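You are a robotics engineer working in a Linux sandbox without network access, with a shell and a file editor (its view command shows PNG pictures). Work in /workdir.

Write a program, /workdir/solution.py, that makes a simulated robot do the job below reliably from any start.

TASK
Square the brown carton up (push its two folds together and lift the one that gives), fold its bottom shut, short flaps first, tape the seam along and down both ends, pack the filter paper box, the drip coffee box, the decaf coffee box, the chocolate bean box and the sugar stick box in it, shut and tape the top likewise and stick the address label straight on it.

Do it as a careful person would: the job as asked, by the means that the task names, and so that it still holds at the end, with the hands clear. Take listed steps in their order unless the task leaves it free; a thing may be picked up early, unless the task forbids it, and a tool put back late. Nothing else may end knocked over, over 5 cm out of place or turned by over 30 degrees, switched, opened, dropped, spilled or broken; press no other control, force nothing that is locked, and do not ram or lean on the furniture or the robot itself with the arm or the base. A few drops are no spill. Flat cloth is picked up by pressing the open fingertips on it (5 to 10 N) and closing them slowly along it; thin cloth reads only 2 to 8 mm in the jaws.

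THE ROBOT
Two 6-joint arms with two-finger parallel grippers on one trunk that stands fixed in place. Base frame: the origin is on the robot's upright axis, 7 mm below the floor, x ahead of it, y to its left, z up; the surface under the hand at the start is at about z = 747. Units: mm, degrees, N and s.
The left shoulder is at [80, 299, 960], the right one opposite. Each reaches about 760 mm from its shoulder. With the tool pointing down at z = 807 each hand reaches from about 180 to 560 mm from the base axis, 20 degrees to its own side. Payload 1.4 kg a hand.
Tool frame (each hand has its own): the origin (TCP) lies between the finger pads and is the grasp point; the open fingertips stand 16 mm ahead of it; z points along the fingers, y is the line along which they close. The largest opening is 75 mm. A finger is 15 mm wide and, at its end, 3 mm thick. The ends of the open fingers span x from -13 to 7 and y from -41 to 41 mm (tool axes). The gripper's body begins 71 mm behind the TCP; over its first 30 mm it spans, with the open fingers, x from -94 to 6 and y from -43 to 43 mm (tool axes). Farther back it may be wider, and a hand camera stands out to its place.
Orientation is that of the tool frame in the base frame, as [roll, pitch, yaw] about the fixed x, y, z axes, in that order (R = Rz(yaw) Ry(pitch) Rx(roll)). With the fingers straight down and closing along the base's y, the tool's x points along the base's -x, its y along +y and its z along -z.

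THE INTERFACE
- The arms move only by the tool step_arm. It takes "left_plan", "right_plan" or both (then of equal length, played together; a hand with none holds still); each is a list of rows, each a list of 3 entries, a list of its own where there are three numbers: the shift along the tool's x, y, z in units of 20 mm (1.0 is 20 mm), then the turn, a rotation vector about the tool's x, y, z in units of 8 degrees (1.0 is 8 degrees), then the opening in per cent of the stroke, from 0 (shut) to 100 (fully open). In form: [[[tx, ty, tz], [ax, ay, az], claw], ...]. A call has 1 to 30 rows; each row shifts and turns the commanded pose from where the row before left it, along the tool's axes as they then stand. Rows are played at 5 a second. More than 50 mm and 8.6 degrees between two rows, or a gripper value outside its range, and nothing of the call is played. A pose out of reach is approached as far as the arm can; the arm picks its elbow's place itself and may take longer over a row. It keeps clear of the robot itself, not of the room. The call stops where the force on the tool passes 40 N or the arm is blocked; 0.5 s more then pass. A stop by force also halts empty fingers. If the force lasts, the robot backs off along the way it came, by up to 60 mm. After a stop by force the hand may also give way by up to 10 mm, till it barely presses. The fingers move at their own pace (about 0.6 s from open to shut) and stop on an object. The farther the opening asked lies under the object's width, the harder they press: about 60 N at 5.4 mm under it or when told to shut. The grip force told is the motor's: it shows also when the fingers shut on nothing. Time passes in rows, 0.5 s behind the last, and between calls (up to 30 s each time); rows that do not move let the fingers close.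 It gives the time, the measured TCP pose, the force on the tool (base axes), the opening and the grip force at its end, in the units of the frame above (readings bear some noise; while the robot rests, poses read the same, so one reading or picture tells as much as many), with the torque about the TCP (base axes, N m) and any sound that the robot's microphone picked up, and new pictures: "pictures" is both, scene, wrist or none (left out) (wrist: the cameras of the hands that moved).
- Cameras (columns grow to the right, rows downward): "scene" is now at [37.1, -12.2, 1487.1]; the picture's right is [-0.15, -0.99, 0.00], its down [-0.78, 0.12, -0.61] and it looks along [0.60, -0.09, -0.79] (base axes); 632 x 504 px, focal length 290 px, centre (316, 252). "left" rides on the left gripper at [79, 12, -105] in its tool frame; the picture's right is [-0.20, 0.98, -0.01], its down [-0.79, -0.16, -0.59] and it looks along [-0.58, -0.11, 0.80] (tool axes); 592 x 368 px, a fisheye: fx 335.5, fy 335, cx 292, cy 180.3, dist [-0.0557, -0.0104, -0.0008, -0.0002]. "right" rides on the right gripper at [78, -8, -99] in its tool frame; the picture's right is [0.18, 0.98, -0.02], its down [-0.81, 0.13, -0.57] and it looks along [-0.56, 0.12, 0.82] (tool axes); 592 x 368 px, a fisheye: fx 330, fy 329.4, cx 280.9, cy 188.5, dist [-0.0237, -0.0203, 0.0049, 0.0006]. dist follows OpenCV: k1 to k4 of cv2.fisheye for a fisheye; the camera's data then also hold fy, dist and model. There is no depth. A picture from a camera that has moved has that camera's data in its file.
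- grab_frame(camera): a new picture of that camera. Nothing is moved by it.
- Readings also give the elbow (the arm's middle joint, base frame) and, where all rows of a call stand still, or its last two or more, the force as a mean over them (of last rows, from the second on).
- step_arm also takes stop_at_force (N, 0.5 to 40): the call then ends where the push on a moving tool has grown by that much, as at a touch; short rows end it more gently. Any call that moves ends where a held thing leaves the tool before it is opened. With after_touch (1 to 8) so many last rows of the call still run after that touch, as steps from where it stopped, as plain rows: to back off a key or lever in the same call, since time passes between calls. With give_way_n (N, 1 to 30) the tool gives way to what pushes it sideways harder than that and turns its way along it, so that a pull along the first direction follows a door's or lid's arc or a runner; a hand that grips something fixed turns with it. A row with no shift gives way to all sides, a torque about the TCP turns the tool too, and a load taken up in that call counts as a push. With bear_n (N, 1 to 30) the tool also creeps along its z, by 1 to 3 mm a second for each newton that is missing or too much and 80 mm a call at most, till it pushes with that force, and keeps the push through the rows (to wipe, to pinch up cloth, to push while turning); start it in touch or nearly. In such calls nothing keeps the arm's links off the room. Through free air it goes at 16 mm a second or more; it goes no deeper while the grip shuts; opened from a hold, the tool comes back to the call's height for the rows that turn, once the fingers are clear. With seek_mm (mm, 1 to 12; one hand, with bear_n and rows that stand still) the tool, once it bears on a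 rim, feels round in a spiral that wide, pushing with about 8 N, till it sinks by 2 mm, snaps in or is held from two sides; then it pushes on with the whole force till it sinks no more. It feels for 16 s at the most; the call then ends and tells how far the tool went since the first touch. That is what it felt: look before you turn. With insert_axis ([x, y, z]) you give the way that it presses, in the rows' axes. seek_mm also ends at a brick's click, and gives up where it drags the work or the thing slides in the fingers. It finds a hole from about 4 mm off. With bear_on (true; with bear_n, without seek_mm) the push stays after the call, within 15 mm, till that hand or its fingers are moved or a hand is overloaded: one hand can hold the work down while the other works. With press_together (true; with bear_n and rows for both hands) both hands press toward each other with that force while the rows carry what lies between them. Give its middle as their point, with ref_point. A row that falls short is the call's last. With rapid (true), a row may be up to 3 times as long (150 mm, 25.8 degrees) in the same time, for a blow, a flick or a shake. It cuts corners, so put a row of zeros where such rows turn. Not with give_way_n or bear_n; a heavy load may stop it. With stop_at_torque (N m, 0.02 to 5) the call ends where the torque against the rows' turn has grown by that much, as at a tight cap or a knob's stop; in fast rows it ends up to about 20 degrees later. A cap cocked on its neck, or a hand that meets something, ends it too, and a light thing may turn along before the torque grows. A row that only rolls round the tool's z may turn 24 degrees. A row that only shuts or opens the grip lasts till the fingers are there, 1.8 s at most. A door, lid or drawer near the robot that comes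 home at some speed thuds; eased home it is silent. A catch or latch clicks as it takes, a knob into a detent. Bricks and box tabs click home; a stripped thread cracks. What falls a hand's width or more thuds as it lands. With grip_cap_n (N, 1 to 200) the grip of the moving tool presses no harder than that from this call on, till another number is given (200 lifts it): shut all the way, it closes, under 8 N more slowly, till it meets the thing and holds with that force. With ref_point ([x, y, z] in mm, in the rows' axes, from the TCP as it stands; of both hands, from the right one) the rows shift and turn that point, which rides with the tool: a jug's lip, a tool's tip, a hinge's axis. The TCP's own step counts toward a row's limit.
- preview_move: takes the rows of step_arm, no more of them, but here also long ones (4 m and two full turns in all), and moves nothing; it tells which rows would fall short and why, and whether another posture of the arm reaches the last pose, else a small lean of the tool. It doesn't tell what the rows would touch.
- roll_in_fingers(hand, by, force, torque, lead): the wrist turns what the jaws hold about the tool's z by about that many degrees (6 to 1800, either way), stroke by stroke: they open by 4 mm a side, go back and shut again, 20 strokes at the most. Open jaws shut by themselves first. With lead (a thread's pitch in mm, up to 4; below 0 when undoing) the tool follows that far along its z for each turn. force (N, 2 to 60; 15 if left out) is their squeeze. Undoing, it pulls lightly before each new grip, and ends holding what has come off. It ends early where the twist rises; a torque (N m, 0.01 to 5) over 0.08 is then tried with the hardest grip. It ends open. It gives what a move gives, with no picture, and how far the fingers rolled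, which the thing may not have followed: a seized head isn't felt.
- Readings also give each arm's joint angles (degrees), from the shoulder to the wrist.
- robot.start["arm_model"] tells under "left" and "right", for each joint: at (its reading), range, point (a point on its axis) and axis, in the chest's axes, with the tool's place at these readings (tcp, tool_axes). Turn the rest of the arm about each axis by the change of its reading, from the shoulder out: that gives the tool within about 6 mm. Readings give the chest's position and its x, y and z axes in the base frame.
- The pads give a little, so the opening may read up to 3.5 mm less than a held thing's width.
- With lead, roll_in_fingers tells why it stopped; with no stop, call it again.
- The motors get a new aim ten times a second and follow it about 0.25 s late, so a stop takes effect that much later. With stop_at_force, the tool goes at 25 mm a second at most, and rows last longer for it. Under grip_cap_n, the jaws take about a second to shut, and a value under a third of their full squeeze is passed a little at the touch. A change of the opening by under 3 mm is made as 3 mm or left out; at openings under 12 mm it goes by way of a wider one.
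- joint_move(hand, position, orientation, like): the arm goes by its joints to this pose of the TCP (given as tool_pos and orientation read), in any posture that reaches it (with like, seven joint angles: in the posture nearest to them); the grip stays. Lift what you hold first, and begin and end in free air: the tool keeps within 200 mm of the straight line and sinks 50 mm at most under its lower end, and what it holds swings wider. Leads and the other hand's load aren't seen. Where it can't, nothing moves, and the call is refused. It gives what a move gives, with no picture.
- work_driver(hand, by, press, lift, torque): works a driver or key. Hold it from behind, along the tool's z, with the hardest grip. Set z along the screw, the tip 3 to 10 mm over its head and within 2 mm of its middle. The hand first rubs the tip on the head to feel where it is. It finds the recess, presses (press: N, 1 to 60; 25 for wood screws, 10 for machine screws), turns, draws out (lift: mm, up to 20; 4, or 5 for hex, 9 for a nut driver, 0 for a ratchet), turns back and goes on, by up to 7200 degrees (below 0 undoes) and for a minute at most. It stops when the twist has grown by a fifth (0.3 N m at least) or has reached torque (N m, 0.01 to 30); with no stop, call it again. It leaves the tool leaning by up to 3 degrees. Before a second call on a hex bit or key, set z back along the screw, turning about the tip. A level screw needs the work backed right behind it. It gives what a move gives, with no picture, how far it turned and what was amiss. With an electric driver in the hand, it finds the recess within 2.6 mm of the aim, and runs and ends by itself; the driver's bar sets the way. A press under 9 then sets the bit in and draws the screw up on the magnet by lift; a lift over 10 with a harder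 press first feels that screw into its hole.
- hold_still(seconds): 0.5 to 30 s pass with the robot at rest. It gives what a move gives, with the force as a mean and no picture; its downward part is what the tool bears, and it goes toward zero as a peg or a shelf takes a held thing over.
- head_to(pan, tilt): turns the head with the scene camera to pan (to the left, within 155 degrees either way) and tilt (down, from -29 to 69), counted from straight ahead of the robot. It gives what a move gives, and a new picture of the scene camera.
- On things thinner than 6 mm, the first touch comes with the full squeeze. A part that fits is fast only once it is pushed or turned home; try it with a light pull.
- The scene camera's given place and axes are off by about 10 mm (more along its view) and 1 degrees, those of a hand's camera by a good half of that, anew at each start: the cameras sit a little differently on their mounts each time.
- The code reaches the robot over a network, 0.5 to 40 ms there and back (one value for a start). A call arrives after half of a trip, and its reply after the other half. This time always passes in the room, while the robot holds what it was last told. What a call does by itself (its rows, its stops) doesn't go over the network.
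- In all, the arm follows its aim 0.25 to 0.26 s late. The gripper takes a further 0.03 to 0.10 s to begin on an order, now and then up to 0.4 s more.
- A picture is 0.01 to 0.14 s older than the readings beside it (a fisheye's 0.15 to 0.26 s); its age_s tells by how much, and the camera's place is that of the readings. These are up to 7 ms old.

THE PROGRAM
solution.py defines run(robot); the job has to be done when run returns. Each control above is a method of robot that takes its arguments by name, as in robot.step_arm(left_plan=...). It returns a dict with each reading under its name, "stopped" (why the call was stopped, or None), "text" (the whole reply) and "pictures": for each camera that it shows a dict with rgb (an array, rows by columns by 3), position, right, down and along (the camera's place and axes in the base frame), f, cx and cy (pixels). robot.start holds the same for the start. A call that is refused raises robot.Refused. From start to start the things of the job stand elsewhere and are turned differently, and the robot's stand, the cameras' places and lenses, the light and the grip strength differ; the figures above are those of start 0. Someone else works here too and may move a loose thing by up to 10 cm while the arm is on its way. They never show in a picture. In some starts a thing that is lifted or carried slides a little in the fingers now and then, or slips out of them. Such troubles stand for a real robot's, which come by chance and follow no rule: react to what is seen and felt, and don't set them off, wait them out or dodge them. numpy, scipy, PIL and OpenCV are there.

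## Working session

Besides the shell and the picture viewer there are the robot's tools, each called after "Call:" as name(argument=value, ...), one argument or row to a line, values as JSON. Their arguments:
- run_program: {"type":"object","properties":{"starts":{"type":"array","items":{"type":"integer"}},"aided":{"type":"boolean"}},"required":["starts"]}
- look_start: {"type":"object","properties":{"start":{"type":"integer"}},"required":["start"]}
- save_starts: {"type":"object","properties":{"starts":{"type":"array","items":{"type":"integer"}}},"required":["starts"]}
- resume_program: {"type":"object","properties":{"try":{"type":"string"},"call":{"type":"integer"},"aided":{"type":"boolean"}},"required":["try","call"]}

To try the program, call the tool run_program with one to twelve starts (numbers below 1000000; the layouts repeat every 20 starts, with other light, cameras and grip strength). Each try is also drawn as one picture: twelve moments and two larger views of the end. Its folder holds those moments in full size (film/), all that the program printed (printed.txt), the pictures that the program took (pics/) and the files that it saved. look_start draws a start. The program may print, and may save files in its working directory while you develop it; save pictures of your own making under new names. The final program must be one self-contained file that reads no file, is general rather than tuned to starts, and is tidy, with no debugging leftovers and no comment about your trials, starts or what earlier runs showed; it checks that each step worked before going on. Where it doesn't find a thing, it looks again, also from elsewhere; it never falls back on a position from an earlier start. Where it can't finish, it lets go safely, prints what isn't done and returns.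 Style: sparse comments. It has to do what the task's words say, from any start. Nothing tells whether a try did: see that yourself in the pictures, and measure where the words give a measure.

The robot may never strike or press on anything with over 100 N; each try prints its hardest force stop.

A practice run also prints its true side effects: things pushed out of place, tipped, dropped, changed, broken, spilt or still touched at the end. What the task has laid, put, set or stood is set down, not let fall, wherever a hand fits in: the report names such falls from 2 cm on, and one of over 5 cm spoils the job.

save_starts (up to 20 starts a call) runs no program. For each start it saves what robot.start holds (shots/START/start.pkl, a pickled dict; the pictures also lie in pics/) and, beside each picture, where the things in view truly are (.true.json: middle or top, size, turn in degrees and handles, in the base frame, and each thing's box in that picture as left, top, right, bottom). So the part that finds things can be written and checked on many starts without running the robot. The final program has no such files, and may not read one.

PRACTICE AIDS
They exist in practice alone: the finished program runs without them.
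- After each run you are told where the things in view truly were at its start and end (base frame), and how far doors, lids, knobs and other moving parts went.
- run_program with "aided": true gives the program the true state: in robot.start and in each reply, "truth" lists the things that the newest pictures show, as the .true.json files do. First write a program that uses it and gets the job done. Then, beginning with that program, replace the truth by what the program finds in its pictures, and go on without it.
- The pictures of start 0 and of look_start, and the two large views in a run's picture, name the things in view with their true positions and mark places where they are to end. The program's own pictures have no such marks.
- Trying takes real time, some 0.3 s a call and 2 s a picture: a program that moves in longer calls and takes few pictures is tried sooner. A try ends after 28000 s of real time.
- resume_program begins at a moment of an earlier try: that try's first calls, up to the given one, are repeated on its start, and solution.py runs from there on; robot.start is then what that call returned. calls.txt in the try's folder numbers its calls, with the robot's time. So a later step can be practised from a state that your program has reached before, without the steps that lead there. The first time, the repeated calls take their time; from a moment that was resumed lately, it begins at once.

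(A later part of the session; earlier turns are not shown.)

View /workdir/v/a.png

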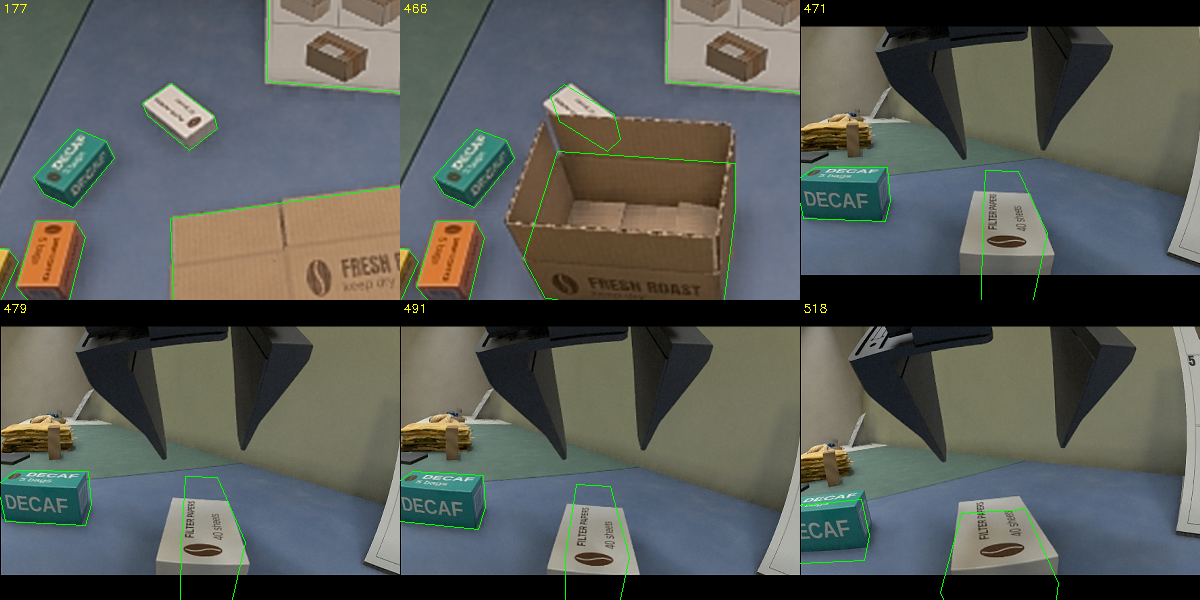

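```bash
cd /workdir && cat src/tape.py src/things.py
```

```text
GUN_GRIPS = {"right": pose((-47, -18, 0), ry(-15) @ DOWN), "left": pose((-74, -18, 0), ry(-7))}
STEADY = 14.0
MEETING = pose((350, -20, 1170), rz(-3) @ ry(15) @ rx(82))


def hold_gun(cell, hand, grip):
    cell.gun_grip = grip
    cell.hold(hand, "gun", moved(inv(grip), GUN_BALLS), GUN_WEIGHT, apply(inv(grip), GUN_MIDDLE))


def grip_gun(cell, hand):
    cell.settle(hand)
    cell.grip(hand, 0, grip_cap_n=200)
    if not 17 < cell.opening(hand) < 27:
        cell.grip(hand, 45)
        raise Trouble("the %s hand missed the tape gun's handle" % hand)


def pick_gun(cell):
    G = see_gun(cell)
    cell.travel("right", raised(G @ GUN_GRIPS["right"], 70), 45, dwell=1)
    found = find_gun_in(cell, cell.look("right"), G)
    confirm(cell, "tape gun", G, alike(G, found))
    note('  gun hover', found is not None and (inv(G) @ found)[:2, 3].round())
    T = (found if alike(G, found) else G) @ GUN_GRIPS["right"]
    cell.move({"right": [raised(T, 45), T]}, speed=60)
    grip_gun(cell, "right")
    hold_gun(cell, "right", GUN_GRIPS["right"])
    del cell.blocks["gun"]
    cell.go("right", raised(T, 100), speed=60)


def pass_gun(cell, giver, taker):
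    cell.travel(giver, MEETING @ cell.gun_grip, speed=120)
    cell.settle(giver)
    cell.travel(taker, MEETING @ GUN_GRIPS[taker] @ pose((0, 0, -75)), 45)
    G = see_held_gun(cell, giver)
    cell.go(taker, G @ GUN_GRIPS[taker] @ pose((0, 0, -45)), speed=100)
    cell.go(taker, G @ GUN_GRIPS[taker], speed=40)
    grip_gun(cell, taker)
    cell.hold(giver)
    hold_gun(cell, taker, GUN_GRIPS[taker])
    cell.move({h: cell.aim(h) for h in HANDS}, dwell=1)
    cell.grip(giver, 45)
    cell.go(giver, pose(-70 * side(giver) * G[:3, 2]) @ cell.aim(giver), speed=60)
    hold_gun(cell, taker, inv(see_held_gun(cell, taker)) @ cell.at(taker))
    cell.rest(giver)


def return_gun(cell):
    T = cell.gun_home @ cell.gun_grip
    cell.travel("right", raised(T, 90), speed=120)
    cell.go("right", raised(T, 12), speed=60)
    cell.settle("right")
    cell.move({"right": [T, Goal(T, push=-5 * UP, at=cell.arms["right"].load[1])]}, speed=30, dwell=2)
    cell.hold("right")
    cell.go("right", T)
    cell.grip("right", 45)
    cell.blocks["gun"] = gun_blocks(cell.gun_home)
    cell.go("right", raised(T, 70), speed=80)


class Roller:
    """Leads the tape gun's roller over the carton; s runs along the seam from its middle, z up from the lid."""

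    def __init__(self, cell, grip):
        self.cell, self.grip, self.seam = cell, grip, cell.carton.rim @ pose((0, 0, 0), rz(-90))
        self.nose = apply(inv(grip), ROLLER)
        self.drag, self.found = np.zeros(3), np.zeros(3)

    def tool(self, s, z, lean):
        return self.seam @ pose((s, 0, z), ry(lean) @ axes((0, 1, 0), x=-UP)) @ pose(-ROLLER) @ self.grip

    def goal(self, s, z, lean, push):
        return Goal(self.tool(s, z, lean), push=self.seam[:3, :3] @ push, at=self.nose)

    def lead(self, s, z, lean, press=(0, 0, 0), within=4):
        """Presses as asked, wherever the board proves to be; the other ways it adds pull till the roller is there."""
        free, T = np.equal(press, 0), self.tool(s, z, lean)
        self.drag[self.drag * press < 0], self.found[free] = 0, 0
        J = jacobian("left", solve_arm("left", T)[0])
        J = self.seam[:3, :3].T @ (J[:3] + np.cross(J[3:].T, T[:3, :3] @ self.nose / 1000).T)
        give = (1000 * J / np.degrees(STIFFNESS) @ J.T)[np.ix_(free, free)]
        for _ in range(6):
            aim, self.drag = vec(s, 0, z) + self.found, np.clip(self.drag, -2 - 2 * free, 2 + 2 * free)
            self.cell.move({"left": self.goal(aim[0], aim[2], lean, press + self.drag)}, speed=40, dwell=1)
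            error = aim - apply(inv(self.seam) @ self.cell.at("left"), self.nose)
            note('>', round(s), round(z), *-error.round().astype(int), 'd', *self.drag.round(1), 'f', round(self.found.sum()), 'p', round(np.sum(press), 1), 'r', self.cell.heard.count('rip'))
            self.found[~free] -= error[~free]
            if np.abs(self.found).max() > 24:
                break
            if np.abs(error[free]).max() >= within:
                self.drag[free] += np.clip(0.7 * np.linalg.solve(give, error[free]), -1.2, 1.2)
            elif np.abs(error[~free]).sum() < 3:
                return
        if np.abs(error).max() > within + 8 or np.abs(self.found).max() > 24:
            raise Trouble("the tape gun's roller has lost its way on the carton")

    def lay(self, stops, toward, forces, rips):
        """Rolls along these stops, harder each time till the tape has been heard to run."""
        rips += self.cell.heard.count("rip")
        for force in forces:
            for stop in stops:
                self.lead(*stop, force * vec(*toward), 7 if abs(stop[0]) > 80 else 10)
            if self.cell.heard.count("rip") >= rips:
                return
        raise Trouble("the tape does not take on the carton")


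def steadying_hold(cell, roller, least):
    """The gun's lean at the last wall, and where the right fingertips can bear on the lid across the left arm."""
    end, balls, options = LONG / 2 + ROLLER_RADIUS, np.vstack([hand_balls(22), moved(inv(roller.grip), GUN_BALLS)]), []
    for lean in range(60, 101, 5):
        goals = [roller.goal(end + ds, z, lean, (f, 0, 0))
                 for ds, z, f in ((-21, 14, 0), (5, 14, 0), (0, -14, -5), (3, -48, -5))]
        value = min(ease("left", g.T, balls, cell.solids("carton", "gun")) for g in goals)
        if value > 8:
            real = [arm_balls("left", solve_arm("left", g.T)[0], balls[24:], whole=True) for g in goals]
            told = [cell.told_balls("left", g) for g in goals]
            options.append((lean, 3 * value, Solids([], np.vstack(real)), Solids([], np.vstack(told))))
    if not options:
        return None
    rim, fist = cell.carton.rim, hand_balls(0)
    lid = Solids([Block(raised(rim, -50), (WIDE, LONG, 100))])

    def plan(v):
        return options[min(int(v[0]), len(options) - 1)], rim @ tip((v[1], v[2], 0), slant(*v[3:]))

    def score(v):
        (_, value, real, told), T = plan(v)
        q, margin = solve_arm("right", T)
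        if margin < 0:
            return margin - 100
        return min(value, 10 * margin, 10 * lid.room(moved(T, fist[16:])),
                   real.room(arm_balls("right", q, fist, whole=True)) + 15,
                   *(told.room(cell.told_balls("right", Goal(T, push=-f * UP))) for f in (0, STEADY)))

    seeds = [(i + 0.5, -28, -28, 45, tilt, 15) for i in range(len(options)) for tilt in (25, 32, 40)]
    value, v = search(score, (0, -60, -80, -40, 0, -180), (len(options), 60, 90, 140, 70, 180), 50, 1200, seeds)
    note('steady', round(value), plan(v)[0][0], v)
    return (plan(v)[0][0], plan(v)[1]) if value > least else None


def hold_lid(cell, y, z, width, force=0):
    return Goal(cell.carton.rim @ tip((0, y, z), axes(rx(50) @ -UP, x=(0, -1, 0))), width, -force * UP)


def start_tape(cell, roller):
    """Lays the tape up the first wall and onto the lid, while the right hand holds the flaps shut."""
    end, top = LONG / 2 + ROLLER_RADIUS, ROLLER_RADIUS
    cell.travel("left", roller.tool(-end - 35, -48, 5), speed=120)
    cell.travel("right", hold_lid(cell, -40, 70, 70).T, 70)
    confirm_carton(cell)
    cell.move({"right": [hold_lid(cell, -40, *a) for a in ((40, 70), (25, 60, 8), (15, 50, 11), (3, 40, 18))]},
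              speed=30, dwell=3)
    show(cell, 'held')
    cell.carton.flaps[cell.carton.turns // 2] = 90
    set_carton(cell, cell.carton)
    cell.heard.clear()
    try:
        roller.lead(-end - 8, -48, 5)
        roller.lay([(-end, z, 5) for z in (-48, -30, -14)], (1, 0, 0), (4.5, 6.5, 8), 2)
        landing = -98 + 0.6 * roller.found[0]
        roller.lead(-end - 2, -5, 8, within=10)
        roller.lead(-end - 1, top + 8, 12, within=6)
        roller.lead(landing + 10, top + 8, 16, within=14)
        roller.lay([(s, top, 16) for s in (landing, -72, -50)], -UP, (7.5, 10, 12), 2)
    except Trouble:
        z = apply(inv(roller.seam) @ cell.aim("left"), roller.nose)[2]
        cell.move({"left": [cell.aim("left"), roller.tool(-end - 30, z + 20, 10), roller.tool(-end - 100, z + 60, 10)]}, speed=60)
        raise
    finally:
        cell.move({"right": [hold_lid(cell, y, z, 40) for y, z in ((-40, 3), (-50, 15), (-110, 45))]}, speed=50)
    cell.rest("right")


def run_tape(cell):
    roller, end, top = Roller(cell, cell.gun_grip), LONG / 2 + ROLLER_RADIUS, ROLLER_RADIUS
    hold = steadying_hold(cell, roller, 28)
    if hold is None:
        raise Trouble("the arms cannot tape the carton where it stands")
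    lean, steady = hold
    start_tape(cell, roller)
    roller.lay([(s, top, angle) for s, angle in ((-45, 20), (-15, 26), (20, 32))], -UP, (7.5, 10, 12), 2)
    roller.lay([(s, top, 36) for s in (30, 65, 92)], -UP, (7.5, 10, 12), 2)
    roller.lead(92, top + 8, 40, within=10)
    roller.lead(100, top + 8, lean, within=8)
    cell.travel("right", raised(steady, 20), 0, speed=120)
    cell.move({"right": [steady, Goal(steady, push=-STEADY * UP)]}, speed=30, dwell=2)
    roller.lead(end + 7, top + 4, lean, within=6)
    roller.lead(end + 7, -12, lean, within=5)
    roller.lay([(end, z, lean) for z in (-14, -32, -50)], (-1, 0, 0), (4.5, 6.5, 8), 2)
    note(len(cell.heard)); show(cell, 'wall')
    roller.lead(end + 6, -45, lean, within=8)
    cell.move({"right": [steady, raised(steady, 20)]}, speed=50)
    cell.rest("right")
    cell.move({"left": [roller.tool(end + 30, -40, 45), roller.tool(end + 60, -35, 10), roller.tool(end + 110, 0, 10)]},
              speed=60)


def seam_is_taped(cell):
    """Tape is much deeper in colour than the board beside it."""
    rim, view = see_carton(cell).rim, cell.look()
    at = view.project(apply(rim, np.array([[(x, y, 0) for y in range(-95, 96, 10)] for x in (0, -50, 50)])))
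    depth = cv2.remap(np.abs(chroma(view)[0] - view.white[0]).astype(np.float32), at.astype(np.float32), None, cv2.INTER_LINEAR)
    return np.mean(depth[0] > 1.7 * np.median(depth[1:])) > 0.85


LONG, WIDE, HIGH, FLAP, BOARD = 227.0, 157.0, 101.0, 76.0, 3.5


class Carton:
    """The squared carton. place: on the table under its middle, y along it; turns: quarter rolls about y;
    flaps: how far the short and long ones are folded, at the bottom and at the top."""

    def __init__(self, place, turns=0, flaps=None, shear=0.0):
        self.place, self.turns, self.shear = place, turns, shear
        self.flaps = np.array([[90 * (turns > 1)] * 2, [0, 0]] if flaps is None else flaps, float)

    def at(self, place, turns=0):
        return Carton(place, self.turns + turns, self.flaps, self.shear)

    @property
    def ends(self):
        """How far it reaches along its own axis, at the bottom and at the top."""
        return vec(-1, 1) * (HIGH / 2 + np.maximum(FLAP * np.cos(np.radians(self.flaps.min(1))), BOARD))

    @property
    def height(self):
        return (WIDE / 2, HIGH / 2 + FLAP, WIDE / 2, HIGH / 2 + 2)[self.turns]

    @property
    def body(self):
        return self.place @ pose((0, 0, self.height), ry(90 * self.turns + 90))

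    @property
    def rim(self):
        return pose(self.body[:3, 3] + (0, 0, HIGH / 2 + 1), self.place[:3, :3])

    @property
    def block(self):
        low, high = self.ends
        return Block(self.body @ pose((0, 0, (low + high) / 2)), (WIDE + 2, LONG + 6, high - low))

    def hinge(self, bearing):
        """The frame of the flap's hinge that lies this way from the middle: x outward, z up."""
        reach, drop = ((WIDE - BOARD) / 2, 0) if bearing % 180 == 0 else ((LONG - BOARD) / 2, 4)
        return self.rim @ pose(rz(bearing) @ vec(reach, 0, -drop), rz(bearing))

    def shaft(self):
        """All that lies outside the open carton's walls and upright flaps."""
        return [Block(self.hinge(a) @ pose((150 - BOARD / 2, 0, FLAP - 100)), (300, 800, 200)) for a in (0, 90, 180, 270)]

    def parts(self):
        corners = Block(np.eye(4), (WIDE, LONG, HIGH)).corners()
        parts = [corners]
        for end, angles in zip((-1, 1), np.radians(self.flaps)):
            for axis, angle in zip((1, 0), angles):
                for s in (-1, 1):
                    edge = corners[(corners[:, 2] * end > 0) & (corners[:, axis] * s > 0)]
                    parts.append(np.vstack([edge, edge + FLAP * (end * math.cos(angle) * UP - s * math.sin(angle) * np.eye(3)[axis])]))
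        skewed = self.body.copy()
        skewed[:3, 0] = skewed[:3, :3] @ rz(self.shear)[:, 0]
        return [apply(skewed, p) for p in parts]

    def lid(self):
        """The faces that look upward."""
        parts, end = self.parts(), self.turns // 2
        if self.turns % 2:
            return parts[3 + 4 * end:5 + 4 * end] * int(self.flaps[end, 1] > 40)
        corners = np.vstack(parts)
        return [corners[corners[:, 2] > corners[:, 2].max() - 5]]


ROLLER, ROLLER_RADIUS = vec(140, -47, 0), 12.0
GUN_WEIGHT, GUN_MIDDLE = 4.6, vec(18, -3, -5)
GUN_BALLS = np.array([[x, -18, 0, 18] for x in range(-140, -20, 25)]
                     + [[31 + 35 * math.cos(a), 12 + 35 * math.sin(a), 0, 32] for a in np.arange(0, 6.28, 0.8)]
                     + [[110, -30, 0, 28], [140, -47, 15, 14], [140, -47, -15, 14]], float)


def gun_blocks(G):
    parts = ((-90, -18, -5), (135, 24, 40)), ((31, 8, 0), (112, 112, 58)), ((115, -35, 0), (80, 50, 58))
    return [Block(G @ pose(middle), size) for middle, size in parts]


BOXES = {"filter paper box": vec(100, 55, 28), "drip coffee box": vec(95, 52, 40), "decaf coffee box": vec(95, 52, 40),
         "chocolate bean box": vec(75, 48, 34), "sugar stick box": vec(85, 40, 30)}
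LABEL, FEEDER = vec(100, 76, 0), vec(118, 120, 75)
RING = np.array([[math.cos(a), math.sin(a), 0] for a in np.linspace(0, 2 * math.pi, 24, endpoint=False)])


def gun_parts(G, view):
    """The red handle, the red face of the hub that shows in this view, and the roll."""
    face = math.copysign(27, apply(inv(G), view.T[:3, 3])[2])
    roll = np.vstack([55 * RING + (32, 11, z) for z in (-25, 25)])
    return [Block(G @ pose((-88, -18, 0)), (129, 18.5, 27)).corners(), apply(G, 35.5 * RING + (32, 11, face)), apply(G, roll)]


def flat_block(flat):
    return Block(flat @ pose((0, -75, 5)), (253, 372, 10))


def sheet_block(foot):
    return Block(foot @ pose((0, 0, 0), ry(28)) @ pose((2, 0, 148)), (4, 420, 297))


def feeder_blocks(label):
    return [Block(label @ pose((33, 0, -FEEDER[2] / 2)), FEEDER), Block(label, LABEL + (0, 0, 4))]
```

```bash
cd /workdir && T=1 ./lg 078 10 5 5 | head -50; echo ....; ./lg 078 19 4 5 | head -40; echo ...; ./lg 078 16 4 5 | head -50
```

```text
STEP 5 tape the bottom call 253 t 481 09:41 cpu 65
carton@254 1 [461 116] 6 off [-2 4] 0 shear 0 [90 55] err [-1 -1] -2
steady 14 60 [0.3 -49.1 -61 48.1 31.2 29.2]
moved t=498 l[449 262 893] e[-2 -1 -1] F[-2 3 -1] o0 r[461 7 893] e[0 1 1] F[2 -5 -1] o0 C[387 129 857] y-89 t90 bbf=53 bw=88 fbf=53 lbf=99 rbf=100 
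>let go t=501 l[452 288 893] e[0 2 -1] F[-2 -2 1] o0 r[460 -16 889] e[-1 -1 -3] F[1 1 -1] o0 C[387 129 857] y-89 t90 bbf=53 bw=88 fbf=53 lbf=99 rbf=10
carton@269 1 [464 129] 3 off [2 -6] 5 shear 0 [90 55] err [0 1] 2
steady 35 80 [4.9 -41.8 -23.9 66.2 41.6 26.4]
moved t=532 l[449 262 894] e[-2 -2 0] F[-1 4 0] o0 r[463 6 892] e[2 -1 0] F[1 -4 -1] o0 C[388 132 858] y-93 t90 bbf=53 fbf=53 lbf=99 rbf=100 
>let go t=534 l[452 288 892] e[0 2 -2] F[0 -2 1] o0 r[460 -16 889] e[-1 0 -3] F[1 1 -2] o0 C[388 133 857] y-93 t90 bbf=53 fbf=53 lbf=99 rbf=100 
carton@285 1 [465 127] 1 off [4 -8] 3 shear 0 [90 55] err [1 1] 4
steady 40 85 [5.9 -27.5 -34.4 45.2 29.9 1.5]
moved t=564 l[451 264 893] e[0 0 0] F[0 3 1] o0 r[462 6 891] e[1 0 -1] F[0 -5 -2] o0 C[388 138 857] y-96 t90 bbf=53 fbf=53 lbf=99 rbf=100 
>let go t=567 l[452 288 894] e[0 2 0] F[-2 -2 1] o0 r[461 -16 889] e[0 -1 -3] F[1 1 -2] o0 C[388 138 857] y-96 t90 bbf=53 fbf=53 lbf=99 rbf=100 
carton@301 1 [466 128] -1 off [4 -6] 1 shear 0 [90 55] err [2 1] 5
 gun hover [0 -1]
 held [2.9 -0.4 0 1.3 -0.8 0.6] 0.81
 held [-2.9 -1.8 2.3 -1.9 0.2 -4.2] 0.92
steady 49 100 [8.6 -22.1 -22.6 51.2 33.8 6.5]
held t=633 l[468 302 1072] e[1 1 -1] F[-2 0 -5] o22 r[459 78 916] e[-6 2 -5] F[0 -1 19] o40 C[389 137 857] y-95 t90 bbf=91 bw=88 fbf=91 lbf=99 rbf=100
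> -134 -48 -1 2 1 d 0.0 0.0 0.0 f 0 p 0 r 0
> -126 -48 10 1 2 d 0.0 0.0 0.0 f 0 p 4.5 r 1
> -126 -48 1 2 2 d 0.0 0.0 0.0 f 10 p 4.5 r 1
> -126 -30 0 3 2 d 0.0 0.0 0.0 f 11 p 4.5 r 2
> -126 -14 0 2 3 d 0.0 0.0 0.0 f 11 p 4.5 r 3
> -128 -5 -2 4 6 d 0.0 0.0 0.0 f 0 p 0 r 3
> -126 20 -1 3 5 d 0.0 0.0 0.0 f 0 p 0 r 3
> -81 20 -1 2 1 d 0.0 0.0 0.0 f 0 p 0 r 3
> -91 12 1 -3 -1 d 0.0 0.0 0.0 f 0 p -7.5 r 4
> -72 12 -14 -1 0 d 0.0 0.0 0.0 f -1 p -7.5 r 4
> -72 12 -10 1 0 d 0.9 -0.3 0.0 f -2 p -7.5 r 4
> -72 12 -4 1 0 d 1.6 -0.7 0.0 f -1 p -7.5 r 5
> -50 12 2 1 0 d 1.6 -0.7 0.0 f -1 p -7.5 r 6
> -45 12 8 2 0 d 1.6 -0.7 0.0 f -1 p -7.5 r 7
> -15 12 8 2 -1 d 1.6 -0.7 0.0 f -1 p -7.5 r 8
> 20 12 7 2 -2 d 1.6 -0.7 0.0 f -3 p -7.5 r 9
> 30 12 7 2 -1 d 1.6 -0.7 0.0 f -4 p -7.5 r 10
> 65 12 9 1 0 d 1.6 -0.7 0.0 f -5 p -7.5 r 11
> 92 12 9 0 0 d 1.6 -0.7 0.0 f -5 p -7.5 r 12
> 92 12 9 0 0 d 1.0 -0.2 0.0 f -5 p -7.5 r 12
> 92 12 8 1 0 d 0.5 0.2 0.0 f -5 p -7.5 r 12
> 92 12 6 1 0 d -0.0 0.5 0.0 f -5 p -7.5 r 12
> 92 20 0 3 7 d -0.0 0.5 0.0 f 0 p 0 r 12
 !call 357 heard: snap
> 100 20 -1 2 5 d -0.0 0.5 0.0 f 0 p 0 r 12
> 132 16 -1 2 5 d -0.0 0.5 0.0 f 0 p 0 r 12
> 132 -12 -2 2 4 d -0.0 0.5 0.0 f 0 p 0 r 12
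> 126 -14 -11 -6 5 d -0.0 0.5 0.0 f 0 p -4.5 r 13
> 126 -14 -18 -4 13 d -0.0 0.5 0.0 f -11 p -4.5 r 13
TROUBLE the tape gun's roller has lost its way on the carton tape_seam:2434 run_tape:1899 lay:1811 lead:1804
 !call 367 heard: snap
....
STEP 4 fold the bottom call 191 t 357 09:38 cpu 68
carton@192 1 [459 112] 6 off [0 -1] 1 shear -8 [3 8] err [2 11] 0
short t=380 l[439 209 974] e[5 8 4] F[-1 6 4] o0 r[486 13 979] e[10 -8 9] F[-1 -5 3] o0 C[394 87 876] y-80 t90 btf=4 bw=81 fbf=-3 lbf=28 rbf=29 
carton@205 1 [464 111] 8 off [5 -2] 2 shear -8 [29 7] err [2 9] -2
short t=418 l[436 205 890] e[1 -2 3] F[0 -4 2] o0 r[481 13 885] e[-4 -1 -2] F[-3 3 1] o0 C[392 100 876] y-79 t90 bw=90 fbf=-3 lbf=166 rbf=168 
carton@218 1 [471 112] 11 off [7 0] 3 shear 0 [90 5] err [3 -2] -1
carton@219 1 [471 111] 11 off [0 -1] 0 shear 0 [90 4] err [3 -4] -1
moved t=454 l[428 239 911] e[-5 -2 -2] F[-2 4 1] o0 r[476 -11 916] e[1 1 4] F[2 -4 -1] o0 C[382 105 876] y-82 t90 bw=88 lbf=99 rbf=100 
carton@235 1 [462 113] 8 off [2 -2] 3 shear 0 [90 5] err [4 1] 0
long t=504 l[482 129 941] e[0 1 0] F[-2 0 7] o0 r[433 103 939] e[2 0 2] F[0 -1 7] o70 C[386 114 876] y-80 t90 bbf=91 bw=92 fbf=91 lbf=99 rbf=100 
STEP 5 tape the bottom call 264 t 519 09:41 cpu 77
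carton@265 1 [462 119] 9 off [1 6] 1 shear 0 [90 55] err [0 -5] -1
moved t=538 l[449 263 914] e[-2 -1 0] F[0 3 0] o0 r[461 8 911] e[-1 2 -2] F[2 -4 -1] o0 C[386 137 876] y-90 t90 bbf=53 fbf=53 lbf=99 rbf=100 
carton@280 1 [464 132] 2 off [2 -3] 4 shear 0 [90 55] err [1 -2] 2
steady 44 95 [7.5 -9.7 8.9 53 44.9 1.5]
 gun hover [-1 -2]
 held [2.4 -2.3 -1.4 -2.4 -0.8 -2.2] 0.87
 held [-2 -1.7 1.8 -2.1 1 -3] 0.93
steady 47 100 [8.9 -13.8 -36.8 33 34 -7.9]
TROUBLE the right hand cannot reach [467 80 1009] tape_seam:2434 run_tape:1890 start_tape:1859 travel:827
 held [-0.6 0 1 -0.2 0.4 0.4] 0.93
 held [4.2 -0.7 -2.2 -1.2 1.3 -1.4] 0.88
carton@337 1 [464 132] 2 off [0 0] 0 shear 0 [90 55] err [1 -2] 2
steady 43 95 [7.5 -9.7 8.9 53 44.9 1.5]
 gun hover [-2 -2]
 held [0.9 -1.9 -2.7 -1.9 -0.5 -2.1] 0.89
 held [-0.7 -1.9 0.7 -2 0.2 -3] 0.93
steady 42 95 [7.5 -35.9 -9.2 59.3 38.9 2.4]
TROUBLE the right hand cannot reach [466 79 1009] tape_seam:2434 run_tape:1890 start_tape:1859 travel:827
 held [-0.9 0.2 -0.9 -1.3 3.1 0.8] 0.89
 held [0.9 -2.2 -1.2 -1.7 0.4 -1.8] 0.89
carton@396 1 [465 131] 2 off [1 0] 0 shear 0 [90 55] err [2 -3] 2
steady 43 90 [6.7 -32.1 -17.9 47.1 33.7 -8.5]
 gun hover [-1 -2]
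 held [2 -1.2 0.3 -2.9 -0.8 -1.4] 0.89
 held [7.5 -3 0.7 -2.1 1.7 -3.2] 0.94
steady 39 90 [6.1 -26.8 -31.9 51.3 42.7 19.1]
TROUBLE the right hand cannot reach [467 79 1009] tape_seam:2434 run_tape:1890 start_tape:1859 travel:827
 held [-0.4 2.1 -0.5 0.5 0.7 0.5] 0.93
 held [4.7 -1.5 -3.1 -3.2 1.2 -1.9] 0.91
...
STEP 4 fold the bottom call 212 t 400 09:39 cpu 79
carton@213 1 [458 108] 2 off [0 -1] 0 shear -8 [4 9] err [3 8] -3
short t=422 l[442 204 958] e[4 5 1] F[-1 3 3] o0 r[479 7 957] e[10 -9 1] F[-1 -5 2] o0 C[388 94 864] y-81 t90 bw=86 lbf=38 rbf=32 
carton@226 1 [460 106] 4 off [1 -3] 2 shear -6 [28 8] err [4 4] -3
short t=459 l[440 201 874] e[2 -3 1] F[0 -4 2] o0 r[470 6 871] e[-5 -1 -1] F[-2 3 1] o0 C[388 99 864] y-81 t90 bw=90 lbf=165 rbf=168 
carton@239 1 [467 105] 8 off [7 -2] 3 shear 0 [90 6] err [2 -3] -1
carton@240 1 [467 104] 8 off [0 -1] 0 shear 0 [90 6] err [2 -4] -1
long t=516 l[511 123 929] e[25 4 2] F[1 0 7] o0 r[434 91 921] e[-1 -3 -3] F[-1 0 8] o70 C[359 95 864] y-78 t90 bbf=28 btf=-3 bw=93 fbf=90 lbf=98 rbf=1
STEP 5 tape the bottom call 283 t 532 09:42 cpu 87
carton@284 1 [422 103] 4 off [-45 6] -4 shear 0 [90 55] err [10 -1] -1
steady 28 65 [1.6 -33 -29.7 61.7 32 31.7]
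moved t=553 l[452 263 899] e[1 -1 -1] F[-1 5 -1] o0 r[465 5 898] e[3 -2 -1] F[0 -8 1] o0 C[381 134 864] y-91 t90 bbf=28 bw=88 fbf=53 lbf=98 rbf=100 
carton@300 1 [472 131] 1 off [10 -4] 3 shear 0 [90 55] err [15 0] 2
steady 28 85 [5.6 -28 -21.4 56.2 32 15]
moved t=589 l[452 262 899] e[1 -2 -1] F[-2 4 0] o0 r[466 5 901] e[4 -1 2] F[1 -5 -1] o0 C[373 137 864] y-93 t90 bbf=28 fbf=53 lbf=98 rbf=100 
carton@317 1 [462 131] 1 off [0 -4] 3 shear 0 [90 55] err [13 -1] 4
 gun hover [-1 -2]
 held [8.5 1.3 1.7 0.3 -2.1 0.7] 0.39
 held [-8.3 -2.8 2.5 -2.8 1 -2.7] 0.79
steady 42 100 [8.3 -16.2 15.8 80.7 48.2 44.7]
held t=660 l[460 305 1077] e[2 -1 2] F[-1 1 -3] o22 r[451 62 905] e[-12 -17 -23] F[-1 0 19] o41 C[325 153 864] y-98 t90 bbf=26 bw=89 fbf=52 lbf=98 rbf
 !call 373 stopped in row 6 (right hand): the held thing left the tool; the commanded pose is now the
TROUBLE stopped in row 6 (right hand): the held thing left the tool tape_seam:2434 run_tape:1890 start_tape:1880 move:380
 held [-1.8 1.3 -0.8 1.1 0.2 0.9] 0.75
 held [7.8 1.9 -0.8 1 0 -0.2] 0.25
TROUBLE the tape gun is not seen in the right hand free_hands:2449 pass_gun:1753 see_held_gun:1316
carton@406 1 [493 96] -23 off [31 -36] -24 shear 0 [90 90] err [9 -6] 0
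carton@408 1 [494 97] -25 off [0 2] -1 shear 0 [90 90] err [10 -5] -2
steady 17 70 [2.4 38.8 -66.3 108.1 41.9 -47.1]
moved t=768 l[396 239 848] e[-51 -23 -52] F[0 5 -3] o0 r[478 5 916] e[15 -2 16] F[1 -4 2] o0 C[379 106 872] y-78 t90 bbf=21 bw=88 fbf=52 lbf=98 rbf=10
carton@423 1 [467 127] 9 off [6 -8] 11 shear 0 [90 90] err [13 2] 0
moved t=801 l[409 244 868] e[-42 -20 -32] F[-3 4 2] o0 r[479 -4 910] e[17 -10 12] F[3 -5 0] o0 C[379 108 869] y-83 t90 bbf=22 bw=88 fbf=52 lbf=98 rbf=
carton@440 1 [463 126] 3 off [1 -9] 5 shear 0 [90 90] err [16 3] 1
steady 27 70 [2.4 -36.7 -39.8 60 35.3 29.7]
moved t=838 l[408 244 865] e[-43 -20 -36] F[-4 4 2] o0 r[482 -4 913] e[20 -11 15] F[3 -6 1] o0 C[379 110 870] y-85 t90 bbf=22 bw=88 fbf=52 lbf=98 rbf=
carton@457 1 [461 123] 1 off [-1 -12] 3 shear 0 [90 90] err [14 1] 1
 gun hover [-1 -2]
 held [5.1 0.5 1.2 1.8 -2.1 -0.2] 0.47
TROUBLE the left hand missed the tape gun's handle tape_seam:2433 pass_gun:1747 grip_gun:1723
carton@491 1 [460 123] 1 off [-1 0] 0 shear 0 [90 90] err [13 1] 1
carton@493 1 [459 123] 1 off [-1 1] 0 shear 0 [90 90] err [12 1] 1
steady 38 80 [4 -18.6 -32.2 52.2 28.5 6.8]
moved t=935 l[411 247 862] e[-39 -16 -39] F[-3 4 2] o0 r[478 -1 907] e[17 -8 8] F[3 -6 1] o0 C[381 116 867] y-86 t90 bbf=22 bw=88 fbf=52 lbf=98 rbf=99
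carton@510 1 [470 125] 1 off [9 -9] 3 shear 0 [90 90] err [17 1] 0
steady 32 75 [4 -37 -25.2 66.9 35.6 22.1]
moved t=971 l[412 247 861] e[-39 -17 -40] F[-1 3 2] o0 r[477 1 915] e[15 -6 16] F[3 -5 0] o0 C[377 116 873] y-86 t90 bbf=22 bw=88 fbf=52 lbf=98 rbf=99
carton@527 1 [461 127] 1 off [-1 -8] 3 shear 0 [90 90] err [15 2] 1
 gun hover [-1 -2]
 held [5.1 0.8 1.7 1.5 -1.9 -0.1] 0.51
 held [3.8 -3.2 -3 -1.1 3.6 -2.2] 0.74
```

```bash
cd /workdir && T=1 ./lg 078 10 5 5 | tail -n +50 | head -30; cat src/fold.py src/move.py; python3 vw.py 078_start10 from=250
```

```text
 !call 367 heard: snap
 held [-0.9 1 -0.3 0.5 0.7 2.2] 0.92
 held [9.5 -4.1 -0.1 0 -1.2 -2] 0.84
 !call 392 right hand out of reach, : row 4 (row 4: the arm would meet the robot's body; short by 5.0 mm and 1.0 degrees)
TROUBLE an arm fell short of its goal free_hands:2452 return_gun:1762 move:380 play:2534
 !call 398 right hand out of reach, : row 4 (row 4: the arm would meet the robot's body; short by 4.0 mm and 1.0 degrees)
TROUBLE an arm fell short of its goal free_hands:2452 return_gun:1762 move:380 play:2534
 !call 405 right hand out of reach, : row 4 (row 4: the arm would meet the robot's body; short by 6.0 mm and 1.0 degrees)
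TROUBLE an arm fell short of its goal free_hands:2452 return_gun:1762 move:380 play:2534
 !call 412 right hand out of reach, : row 4 (row 4: the arm would meet the robot's body; short by 6.0 mm and 1.0 degrees)
TROUBLE an arm fell short of its goal free_hands:2452 return_gun:1762 move:380 play:2534
GAVE UP


SQUARED_AT = (410, 90, 8)


def squaring_stage(flat, v, angle, force=0, off=0, dip=None):
    """Fingertips at the two folds when the carton has opened by angle; the right fold is the one that rises."""
    shift = v[0] * np.interp(angle, (30, 90), (0, 1))
    left = vec(v[1], LONG / 2 - 1.5 + shift + off, np.interp(angle, (20, 45, 75), (0, 4, 10)))
    right = vec(v[1], shift - LONG / 2 - off, 1) + rx(-angle) @ vec(0, -150, 0)
    push = force * flat[:3, :3] @ (unit(left - right) if dip is None else rx(-dip)[:, 1])
    leans = (rx(-35) @ ry(-v[2]) @ rz(v[3]),
             rx(np.interp(angle, (20, 90), (-18, v[4]))) @ ry(-np.interp(angle, (30, 135), v[5:7])) @ rz(v[7]))
    return {h: Goal(flat @ tip(p, R @ DOWN), 0, f) for h, p, R, f in zip(HANDS, (left, right), leans, (-push * (1, 1, 0), push))}


def squaring_plan(cell, flat):
    solids, fist, others = cell.solids("carton", "table"), hand_balls(0), cell.solids("carton", "table", "trunk")
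    usual = vec(np.clip(SQUARED_AT[1] - flat[1, 3], -130, 0), 0, 10, 0, -35, 15, 25, 0)

    def score(v):
        stages = [squaring_stage(flat, v, 0, off=13)] + [squaring_stage(flat, v, a) for a in (45, 90, 136)]
        poses = [(h, s[h].T) for s in stages[:3] for h in HANDS] + [("right", stages[3]["right"].T)]
        poses += [(h, raised(stages[0][h].T, 50)) for h in HANDS]
        value = min([15, cell.apart(stages[2])] + [ease(h, T, fist, solids) for h, T in poses])
        value = min(value, others.room(Carton(flat @ pose((0, v[0], 0))).block.balls(60)) - 20)
        return value - np.dot(np.abs(v - usual), (0.01, 0.08, 0.04, 0.02, 0.06, 0.04, 0.04, 0.04))

    return search(score, (-200, -25, -5, -30, -35, -5, 5, -30), (40, 25, 35, 30, -15, 35, 50, 30), 14.9, 40, [usual])


def squaring_spot(cell):
    """A place for the flat carton with room for a hand between it and the tape gun, turned to suit the right arm."""
    places = (spot(cell, *SQUARED_AT) @ pose((0, y, 0), rz((y - 20) / 12)) for y in range(20, 200, 10))
    return best_of(places, lambda flat: Solids(cell.blocks["gun"]).room(flat_block(flat).balls(20)), 55)


def dragging_touch(cell, hand, places):
    balls, solids = hand_balls(40)[8:], cell.solids("carton")
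    usual = vec(0, 110 * side(hand) - 75, -20 * side(hand), 10)

    def touch(v):
        return tip((*v[:2], 11), slant(v[2], v[3], v[2])) @ pose((-7, 0, 0))

    def score(v):
        poses = [raised(P @ touch(v), z) for P in places for z in (0, 30)]
        return min([20, cell.inland(poses[0][:3, 3]) - 10] + [ease(hand, T, balls, solids) for T in poses]) - np.abs(v - usual).sum() / 30

    return touch(search(score, usual - (110, 40, 40, 5), usual + (110, 60, 40, 35), 19, 60, [usual])[1])


def drag_flat(cell, goal, force=8):
    start = cell.flat
    touches = {h: dragging_touch(cell, h, (start, goal)) for h in HANDS}

    def stage(share, z=0, press=0, pull=0):
        return {h: Goal(raised(blend(start, goal, share) @ H, z), 40, pull * unit((goal @ H - start @ H)[:3, 3]) - press * UP)
                for h, H in touches.items()}

    for h in HANDS:
        cell.travel(h, stage(0, 30)[h].T, 40)
    confirm_carton(cell)
    together(cell, [stage(0), stage(0, 0, force)] + [stage(s, 0, force, 0.4 * force) for s in (0, 0.25, 0.5, 0.75, 1)], speed=45, dwell=2)
    show(cell, 'dragged')
    together(cell, [stage(1, 0, force), stage(1), stage(1, 30)], speed=60)
    cell.flat, cell.blocks["carton"] = goal, [flat_block(goal)]


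def square_up(cell):
    flat = cell.flat
    value, v = squaring_plan(cell, flat)
    note('square', round(value), v.round())
    if value < -3:
        raise Trouble("the hands cannot get at the carton's folds")
    start = squaring_stage(flat, v, 0, off=13)
    for h in HANDS:
        cell.travel(h, raised(start[h].T, 50), 0)
    confirm_carton(cell)
    cell.settle(*HANDS)
    cell.move({h: [g.T, Goal(g.T, push=-3 * UP)] for h, g in start.items()}, speed=60, dwell=2)
    floor = {h: cell.at(h)[2, 3] - start[h].T[2, 3] + (h == "right") for h in HANDS}

    def stage(*a, **kw):
        goals = squaring_stage(flat, v, *a, **kw)
        for h in HANDS:
            goals[h].T = raised(goals[h].T, floor[h])
        return goals

    def span_after(*steps):
        together(cell, [stage(*a) for a in steps], speed=35, dwell=2)
        show(cell, 'open')
        return gap(*(cell.at(h) @ pose((0, 0, 16)) for h in HANDS))[0]

    shut = span_after((0, 0), (0, 7), (10, 9), (10, 12))
    for force in (16, 21) * cell.loosened + (27, 31, 35):
        span_after((10, force))
        if span_after((15, 0.85 * force), (22, min(20, 0.8 * force)), (30, min(15, 0.75 * force))) < shut - 7:
            cell.loosened = True
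            break
    else:
        together(cell, [stage(*a) for a in ((10, 9), (0, 7), (0, 0), (0, 0, 13))], speed=35)
        raise Trouble("the carton does not open")
    together(cell, [stage(*a) for a in ((45, 10), (60, 7), (75, 5), (90, 4))], speed=40)
    cell.move({"right": stage(95, 7, dip=72)["right"]}, dwell=2)
    cell.move({"left": [stage(90, off=3)["left"], raised(stage(90, off=30)["left"].T, 50)]}, speed=60)
    set_carton(cell, Carton(flat @ pose((0, v[0], 0))))
    cell.rest("left")
    cell.move({"right": [stage(*a, dip=75)["right"] for a in ((110, 6), (120, 5), (130, 4.5), (136, 4))]}, speed=40, dwell=50)
    show(cell, 'over', 'right')
    back = [stage(*a, dip=75)["right"] for a in ((125, 2), (110, 1), (100, 0))]
    cell.move({"right": back + [raised(back[-1].T, 35)]}, speed=40)


def spring(angle):
    """The force that it takes to fold a long flap this far; it eases once the crease has broken."""
    return np.interp(angle, (0, 10, 20, 30, 45, 75, 90), (0, 3, 4.5, 6, 6, 5, 6))


def flap_stroke(cell, hand, bearing, touch, width, style, last, usual, low, high, beside=()):
    """A function that gives the goal for pushing a flap at some angle; style(v, angle) turns the hand."""
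    hinge, solids, balls = cell.carton.hinge(bearing), cell.solids("carton"), hand_balls(width)

    def goal(v, angle, force=0, deeper=0, lower=0):
        face = hinge @ pose((0, 0, 0), ry(-angle))
        return Goal(tip(apply(face, touch - vec(deeper, 0, lower)), cell.carton.place[:3, :3] @ style(v, angle)), width, -force * face[:3, 0])

    def score(v):
        room = [ease(hand, goal(v, a).T, balls, solids) for a in np.linspace(-25, last, 5)]
        room += [cell.apart({hand: goal(v, a, spring(a)), other(hand): mate}) + 10 for a, mate in beside]
        return min(25, *room) - np.abs(v - usual).sum() / 10

    value, v = search(score, low, high, 24.9, 20, [usual])
    note('flap', bearing, round(value), v.round())
    if value < 0:
        raise Trouble("the %s hand cannot get at the carton's flap" % hand)
    return lambda *a: goal(v, *a)


def short_stroke(cell, hand, last):
    """While the carton is loose, the hands push a little toward its sharp corners, against its spring."""
    def style(v, angle):
        tilt, lean = np.interp(angle, (45, 110, 170), (81, 35, 12)), np.interp(angle, (35, 110), v[:2])
        return rx(-side(hand) * tilt) @ ry(-lean) @ axes(-UP, x=(0, side(hand), 0)) @ rz(v[2])

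    touch = (6, 11 * (cell.carton.turns == 1), 55)
    return flap_stroke(cell, hand, 90 * side(hand), touch, 0, style, last, (16, 12, 0), (5, -5, -20), (21, 14, 20))


def long_strokes(cell):
    """The right hand's two fingertips keep the carton from turning; they are level enough not to skid."""
    def near(v, angle):
        return ry(-np.interp(angle, (60, 90), v)) @ DOWN

    def far(v, angle):
        return ry(np.interp(angle, (0, 90), v[:2])) @ axes(rx(-v[2]) @ -UP, x=(0, 1, 0)) @ rz(v[3])

    right = flap_stroke(cell, "right", 180, (3, 5, 58), 70, near, 92, (80, 60), (77, 40), (82, 70))
    beside = [(a, right(b, spring(b))) for a, b in ((-18, -18), (25, 25), (70, 92), (92, 92))]
    return right, flap_stroke(cell, "left", 0, (5, 0, 58), 0, far, 92, (-8, 15, 50, 0), (-10, -5, 30, -30), (5, 20, 60, 30), beside)


def push_flaps(cell, strokes, *steps, **kw):
    cell.move({h: [stroke(*step) for step in steps] for h, stroke in strokes.items()}, **kw)


def fold_short_flaps(cell, last):
    strokes = {h: short_stroke(cell, h, last) for h in HANDS}
    for h in HANDS:
        cell.travel(h, strokes[h](-22).T, 0)
    confirm_carton(cell)
    cell.settle(*HANDS)
    push_flaps(cell, strokes, (0,), *[(a, min(5, 1 + a / 25)) for a in np.linspace(15, last, 9)], speed=45, dwell=25)
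    show(cell, 'short')
    push_flaps(cell, strokes, (last - 20, 2), *[(a,) for a in np.linspace(last - 45, -25, 5)], speed=70)
    cell.carton.flaps[cell.carton.turns // 2, 0] = min(90, 0.58 * last)
    cell.rest()
    return see_carton(cell)


def crease(cell, strokes, angles, steady=lambda push: {}):
    """Folds long flaps step by step, harder where one lags: a fingertip that runs ahead slides down to the hinge."""
    extra = dict.fromkeys(strokes, 0.0)
    for angle in angles:
        extra = {h: force / 2 for h, force in extra.items()}
        for _ in range(5):
            goals = {h: stroke(angle, spring(angle) + extra[h]) for h, stroke in strokes.items()}
            cell.move({**goals, **steady(sum(g.push[:3] for g in goals.values()) * (1, 1, 0))}, speed=40, dwell=1)
            lags = {h: unit(g.push[:3]) @ (g.T - cell.at(h))[:3, 3] for h, g in goals.items()}
            show(cell, '>a%d x%s lag%s' % (angle, np.array(list(extra.values())), np.round(list(lags.values()))))
            extra = {h: np.clip(extra[h] + 0.1 * (lags[h] - 2), -1, 4) for h in strokes}
            if max(lags.values()) < 7:
                break


def tuck_short_flaps(cell, near):
    """The short flaps spring up: the left hand's sloping edge holds both down till the near long flap covers them."""
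    rim, solids, fist = cell.carton.rim, cell.solids("carton"), hand_balls(0)

    def sole(v, z):
        return rim @ pose((26, 0, z), rz(v[0]) @ ry(-v[1])) @ tip((0, -58, 0), axes(rx(-38.3) @ -UP, x=(0, -1, 0)))

    value, v = search(lambda v: min([20] + [ease("left", sole(v, z), fist, solids) for z in (0, 95)]) - np.abs(v).sum() / 4,
                      (-12, -5), (12, 8), 19.9, 20, [(0, 0)])
    note('sole', round(value), v)
    cell.travel("left", sole(v, 95), 0)
    confirm_carton(cell)
    cell.settle(*HANDS)
    cell.move({"left": [sole(v, 45), Goal(sole(v, 20), push=-3 * UP), Goal(sole(v, -3), push=-9 * UP)]}, speed=40, dwell=2)
    show(cell, 'sole')
    cell.move({"right": near(0)}, speed=40)
    crease(cell, {"right": near}, (10, 20, 32, 42, 50), lambda push: {"left": Goal(sole(v, -3), push=-9 * UP - 0.6 * push)})
    show(cell, 'near50')
    cell.go("left", sole(v, 95), speed=60)
    show(cell, 'out')


def press_long_flaps(cell, near, far):
    together(cell, [{"right": near(92, 7), "left": far(92, 7)}], dwell=30)
    show(cell, 'long')
    shut = all(cell.at(h)[2, 3] < cell.aim(h)[2, 3] + 18 and gap(cell.at(h), cell.aim(h))[0] < 30 for h in HANDS)
    together(cell, [{"right": near(*a), "left": far(*a)} for a in ((70, 2), (45,), (15,), (-18,))], speed=70)
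    if not shut:
        raise Trouble("the long flaps do not fold")
    cell.carton.flaps[cell.carton.turns // 2, 1] = 55
    set_carton(cell, cell.carton)


def fold_bottom(cell):
    to_bench(cell, FOLDING)
    if cell.carton.flaps[0, 0] < 45:
        if abs(fold_short_flaps(cell, 45).shear) > 15:
            raise Trouble("the carton has gone askew")
        fold_short_flaps(cell, 170)
        to_bench(cell, FOLDING)
    near, far = long_strokes(cell)
    strokes = {"right": near, "left": far}
    for h, stroke in strokes.items():
        cell.travel(h, stroke(-18).T, stroke(-18).width)
    confirm_carton(cell)
    cell.settle(*HANDS)
    push_flaps(cell, strokes, (0,), speed=40)
    crease(cell, strokes, (10, 20, 30, 40, 50, 62, 75))
    press_long_flaps(cell, near, far)


def fold_top(cell):
    to_bench(cell, FOLDING)
    fold_short_flaps(cell, 102)
    near, far = long_strokes(cell)
    cell.travel("right", near(-18).T, near(-18).width)
    tuck_short_flaps(cell, near)
    cell.move({"right": [near(70, spring(70)), near(92, 7), near(92, 12)]}, speed=40)
    cell.travel("left", far(-18).T, 0)
    show(cell, 'near')
    cell.move({"left": far(0)}, speed=40)
    crease(cell, {"left": far}, (10, 20, 32, 45, 60, 75))
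    press_long_flaps(cell, near, far)


BENCH, FOLDING, SEALING, SWIVELLING = (462, 135, -2), (460, 115, 5), (485, 100, -6), (440, 130, -10)


def spot(cell, x, y, yaw=0):
    return pose((x, y, cell.table), rz(yaw))


def together(cell, stages, **kw):
    return cell.move({h: [stage[h] for stage in stages] for h in HANDS}, **kw)


def carton_path(before, after, steps):
    """Poses of the carton's body on its way, each with the angle that it has rolled over its far lower edge."""
    rolled, way = after.turns - before.turns, []
    A, B = before.place @ pose((rolled * after.height, 0, 0)), after.place @ pose((-rolled * before.height, 0, 0))
    for s in np.linspace(0, 1, steps + 1):
        lift, angle = rolled * np.interp(s, (0, 0.55, 0.75), (8, 10, 14 if after.turns == 1 else 1)), 90 * rolled * s
        edge = blend(A, B, min(1, s + 0.6 * rolled * s)) @ pose((0, 0, lift), ry(angle))
        way.append((edge @ inv(A) @ before.body, angle))
    return [(before.body, 0)] + way + [(after.body, 90 * rolled)]


def fist_on(hand, after, v, K, angle, off=0):
    """A fist on an end wall, level enough not to skid. Set off from each other, the fists keep a loose carton square."""
    s, facing = side(hand), axes(UP, x=np.cross(K[:3, 1], UP))
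    x, z, spun = {1: (10 * s, -35, 52), 2: (52, 11, 32), 3: (-8, 39, 40)}[after.turns]
    spin = v[2] - s * min(angle, spun)
    return tip(apply(K, (x, s * (LONG / 2 + off), z)), facing @ rz(s * v[0]) @ rx(s * v[1]) @ axes((0, -s, 0), x=UP) @ rz(spin))


def fist_plan(cell, hand, before, after):
    fist, solids, path = hand_balls(0), cell.solids("carton"), carton_path(before, after, 3)
    marks = path + [(*path[0], 22), (*path[-1], 22)]

    def score(v):
        wall = Solids([Block(before.body, (400, LONG, 400))]).room(moved(fist_on(hand, after, v, *path[0]), fist[10:]))
        room = [ease(hand, fist_on(hand, after, v, *mark), fist, solids) for mark in marks]
        return min(20, 4 * wall, *room) - abs(v[0] - 20) / 3 - abs(v[1] - 3) / 3

    value, v = search(score, (5, -5, -180), (35, 13, 180), 18, 60)
    note('  fist', hand, round(value), v.round())
    if value < -15:
        raise Trouble("the %s hand cannot get at the carton's end" % hand)
    return v


def move_carton(cell, after):
    """Slides the carton, or gives it a quarter roll, between both fists."""
    before, force = cell.carton, 6 + len(cell.packed)
    pull = 0.3 * len(cell.packed) * unit(after.place[:3, 3] - before.place[:3, 3] + UP / 1000)
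    styles, path = {h: fist_plan(cell, h, before, after) for h in HANDS}, carton_path(before, after, 10)

    def stage(mark, off=0, push=0, pull=0):
        return {h: Goal(fist_on(h, after, styles[h], *mark, off), 0, pull - push * side(h) * mark[0][:3, 1]) for h in HANDS}

    for h in HANDS:
        cell.travel(h, stage(path[0], 22)[h].T, 0)
    confirm_carton(cell)
    cell.settle(*HANDS)
    together(cell, [stage(path[0]), stage(path[0], 0, force)], speed=40, dwell=2)
    together(cell, [stage(mark, 0, force, pull) for mark in path[:-1]], speed=50, dwell=2)
    show(cell, 'moved')
    together(cell, [stage(path[-1], 0, force, -UP)], speed=30, dwell=2)
    together(cell, [stage(path[-1]), stage(path[-1], 22)], speed=40)
    show(cell, '>let go')
    set_carton(cell, after)


def roll_carton(cell, turns):
    """Rolls the carton on, away from the robot, till it has made so many quarter turns."""
    def room(after):
        outline = moved(inv(carton.body), carton.block.balls(50))
        return min(cell.solids("carton", "table").room(moved(K, outline)) for K, _ in carton_path(carton, after, 6)[2:])

    for _ in range(6):
        cell.rest()
        carton = see_carton(cell, (0, -1, 1))
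        if carton.turns >= turns:
            break
        places = [spot(cell, *(BENCH if carton.turns else FOLDING)) @ pose((-back, 0, 0)) for back in (0, 30, 60)]
        move_carton(cell, best_of([carton.at(place, 1) for place in places], room, 12))
    if carton.turns != turns:
        raise Trouble("the carton does not come to stand the right way up")


def to_bench(cell, where=BENCH, good=lambda: False):
    bench, slack = spot(cell, *where), (15, 4, 15) if where == FOLDING else (9, 3, 15)
    for attempt in range(4):
        cell.rest()
        carton = see_carton(cell)
        if attempt == 3 or np.all(np.less((*gap(carton.place, bench), abs(carton.shear)), slack)) or good():
            return
        move_carton(cell, carton.at(bench))
254 257 269 272 285 288 301 302 304r 314l 315 324r 325 329 372r 373 383l 384
```

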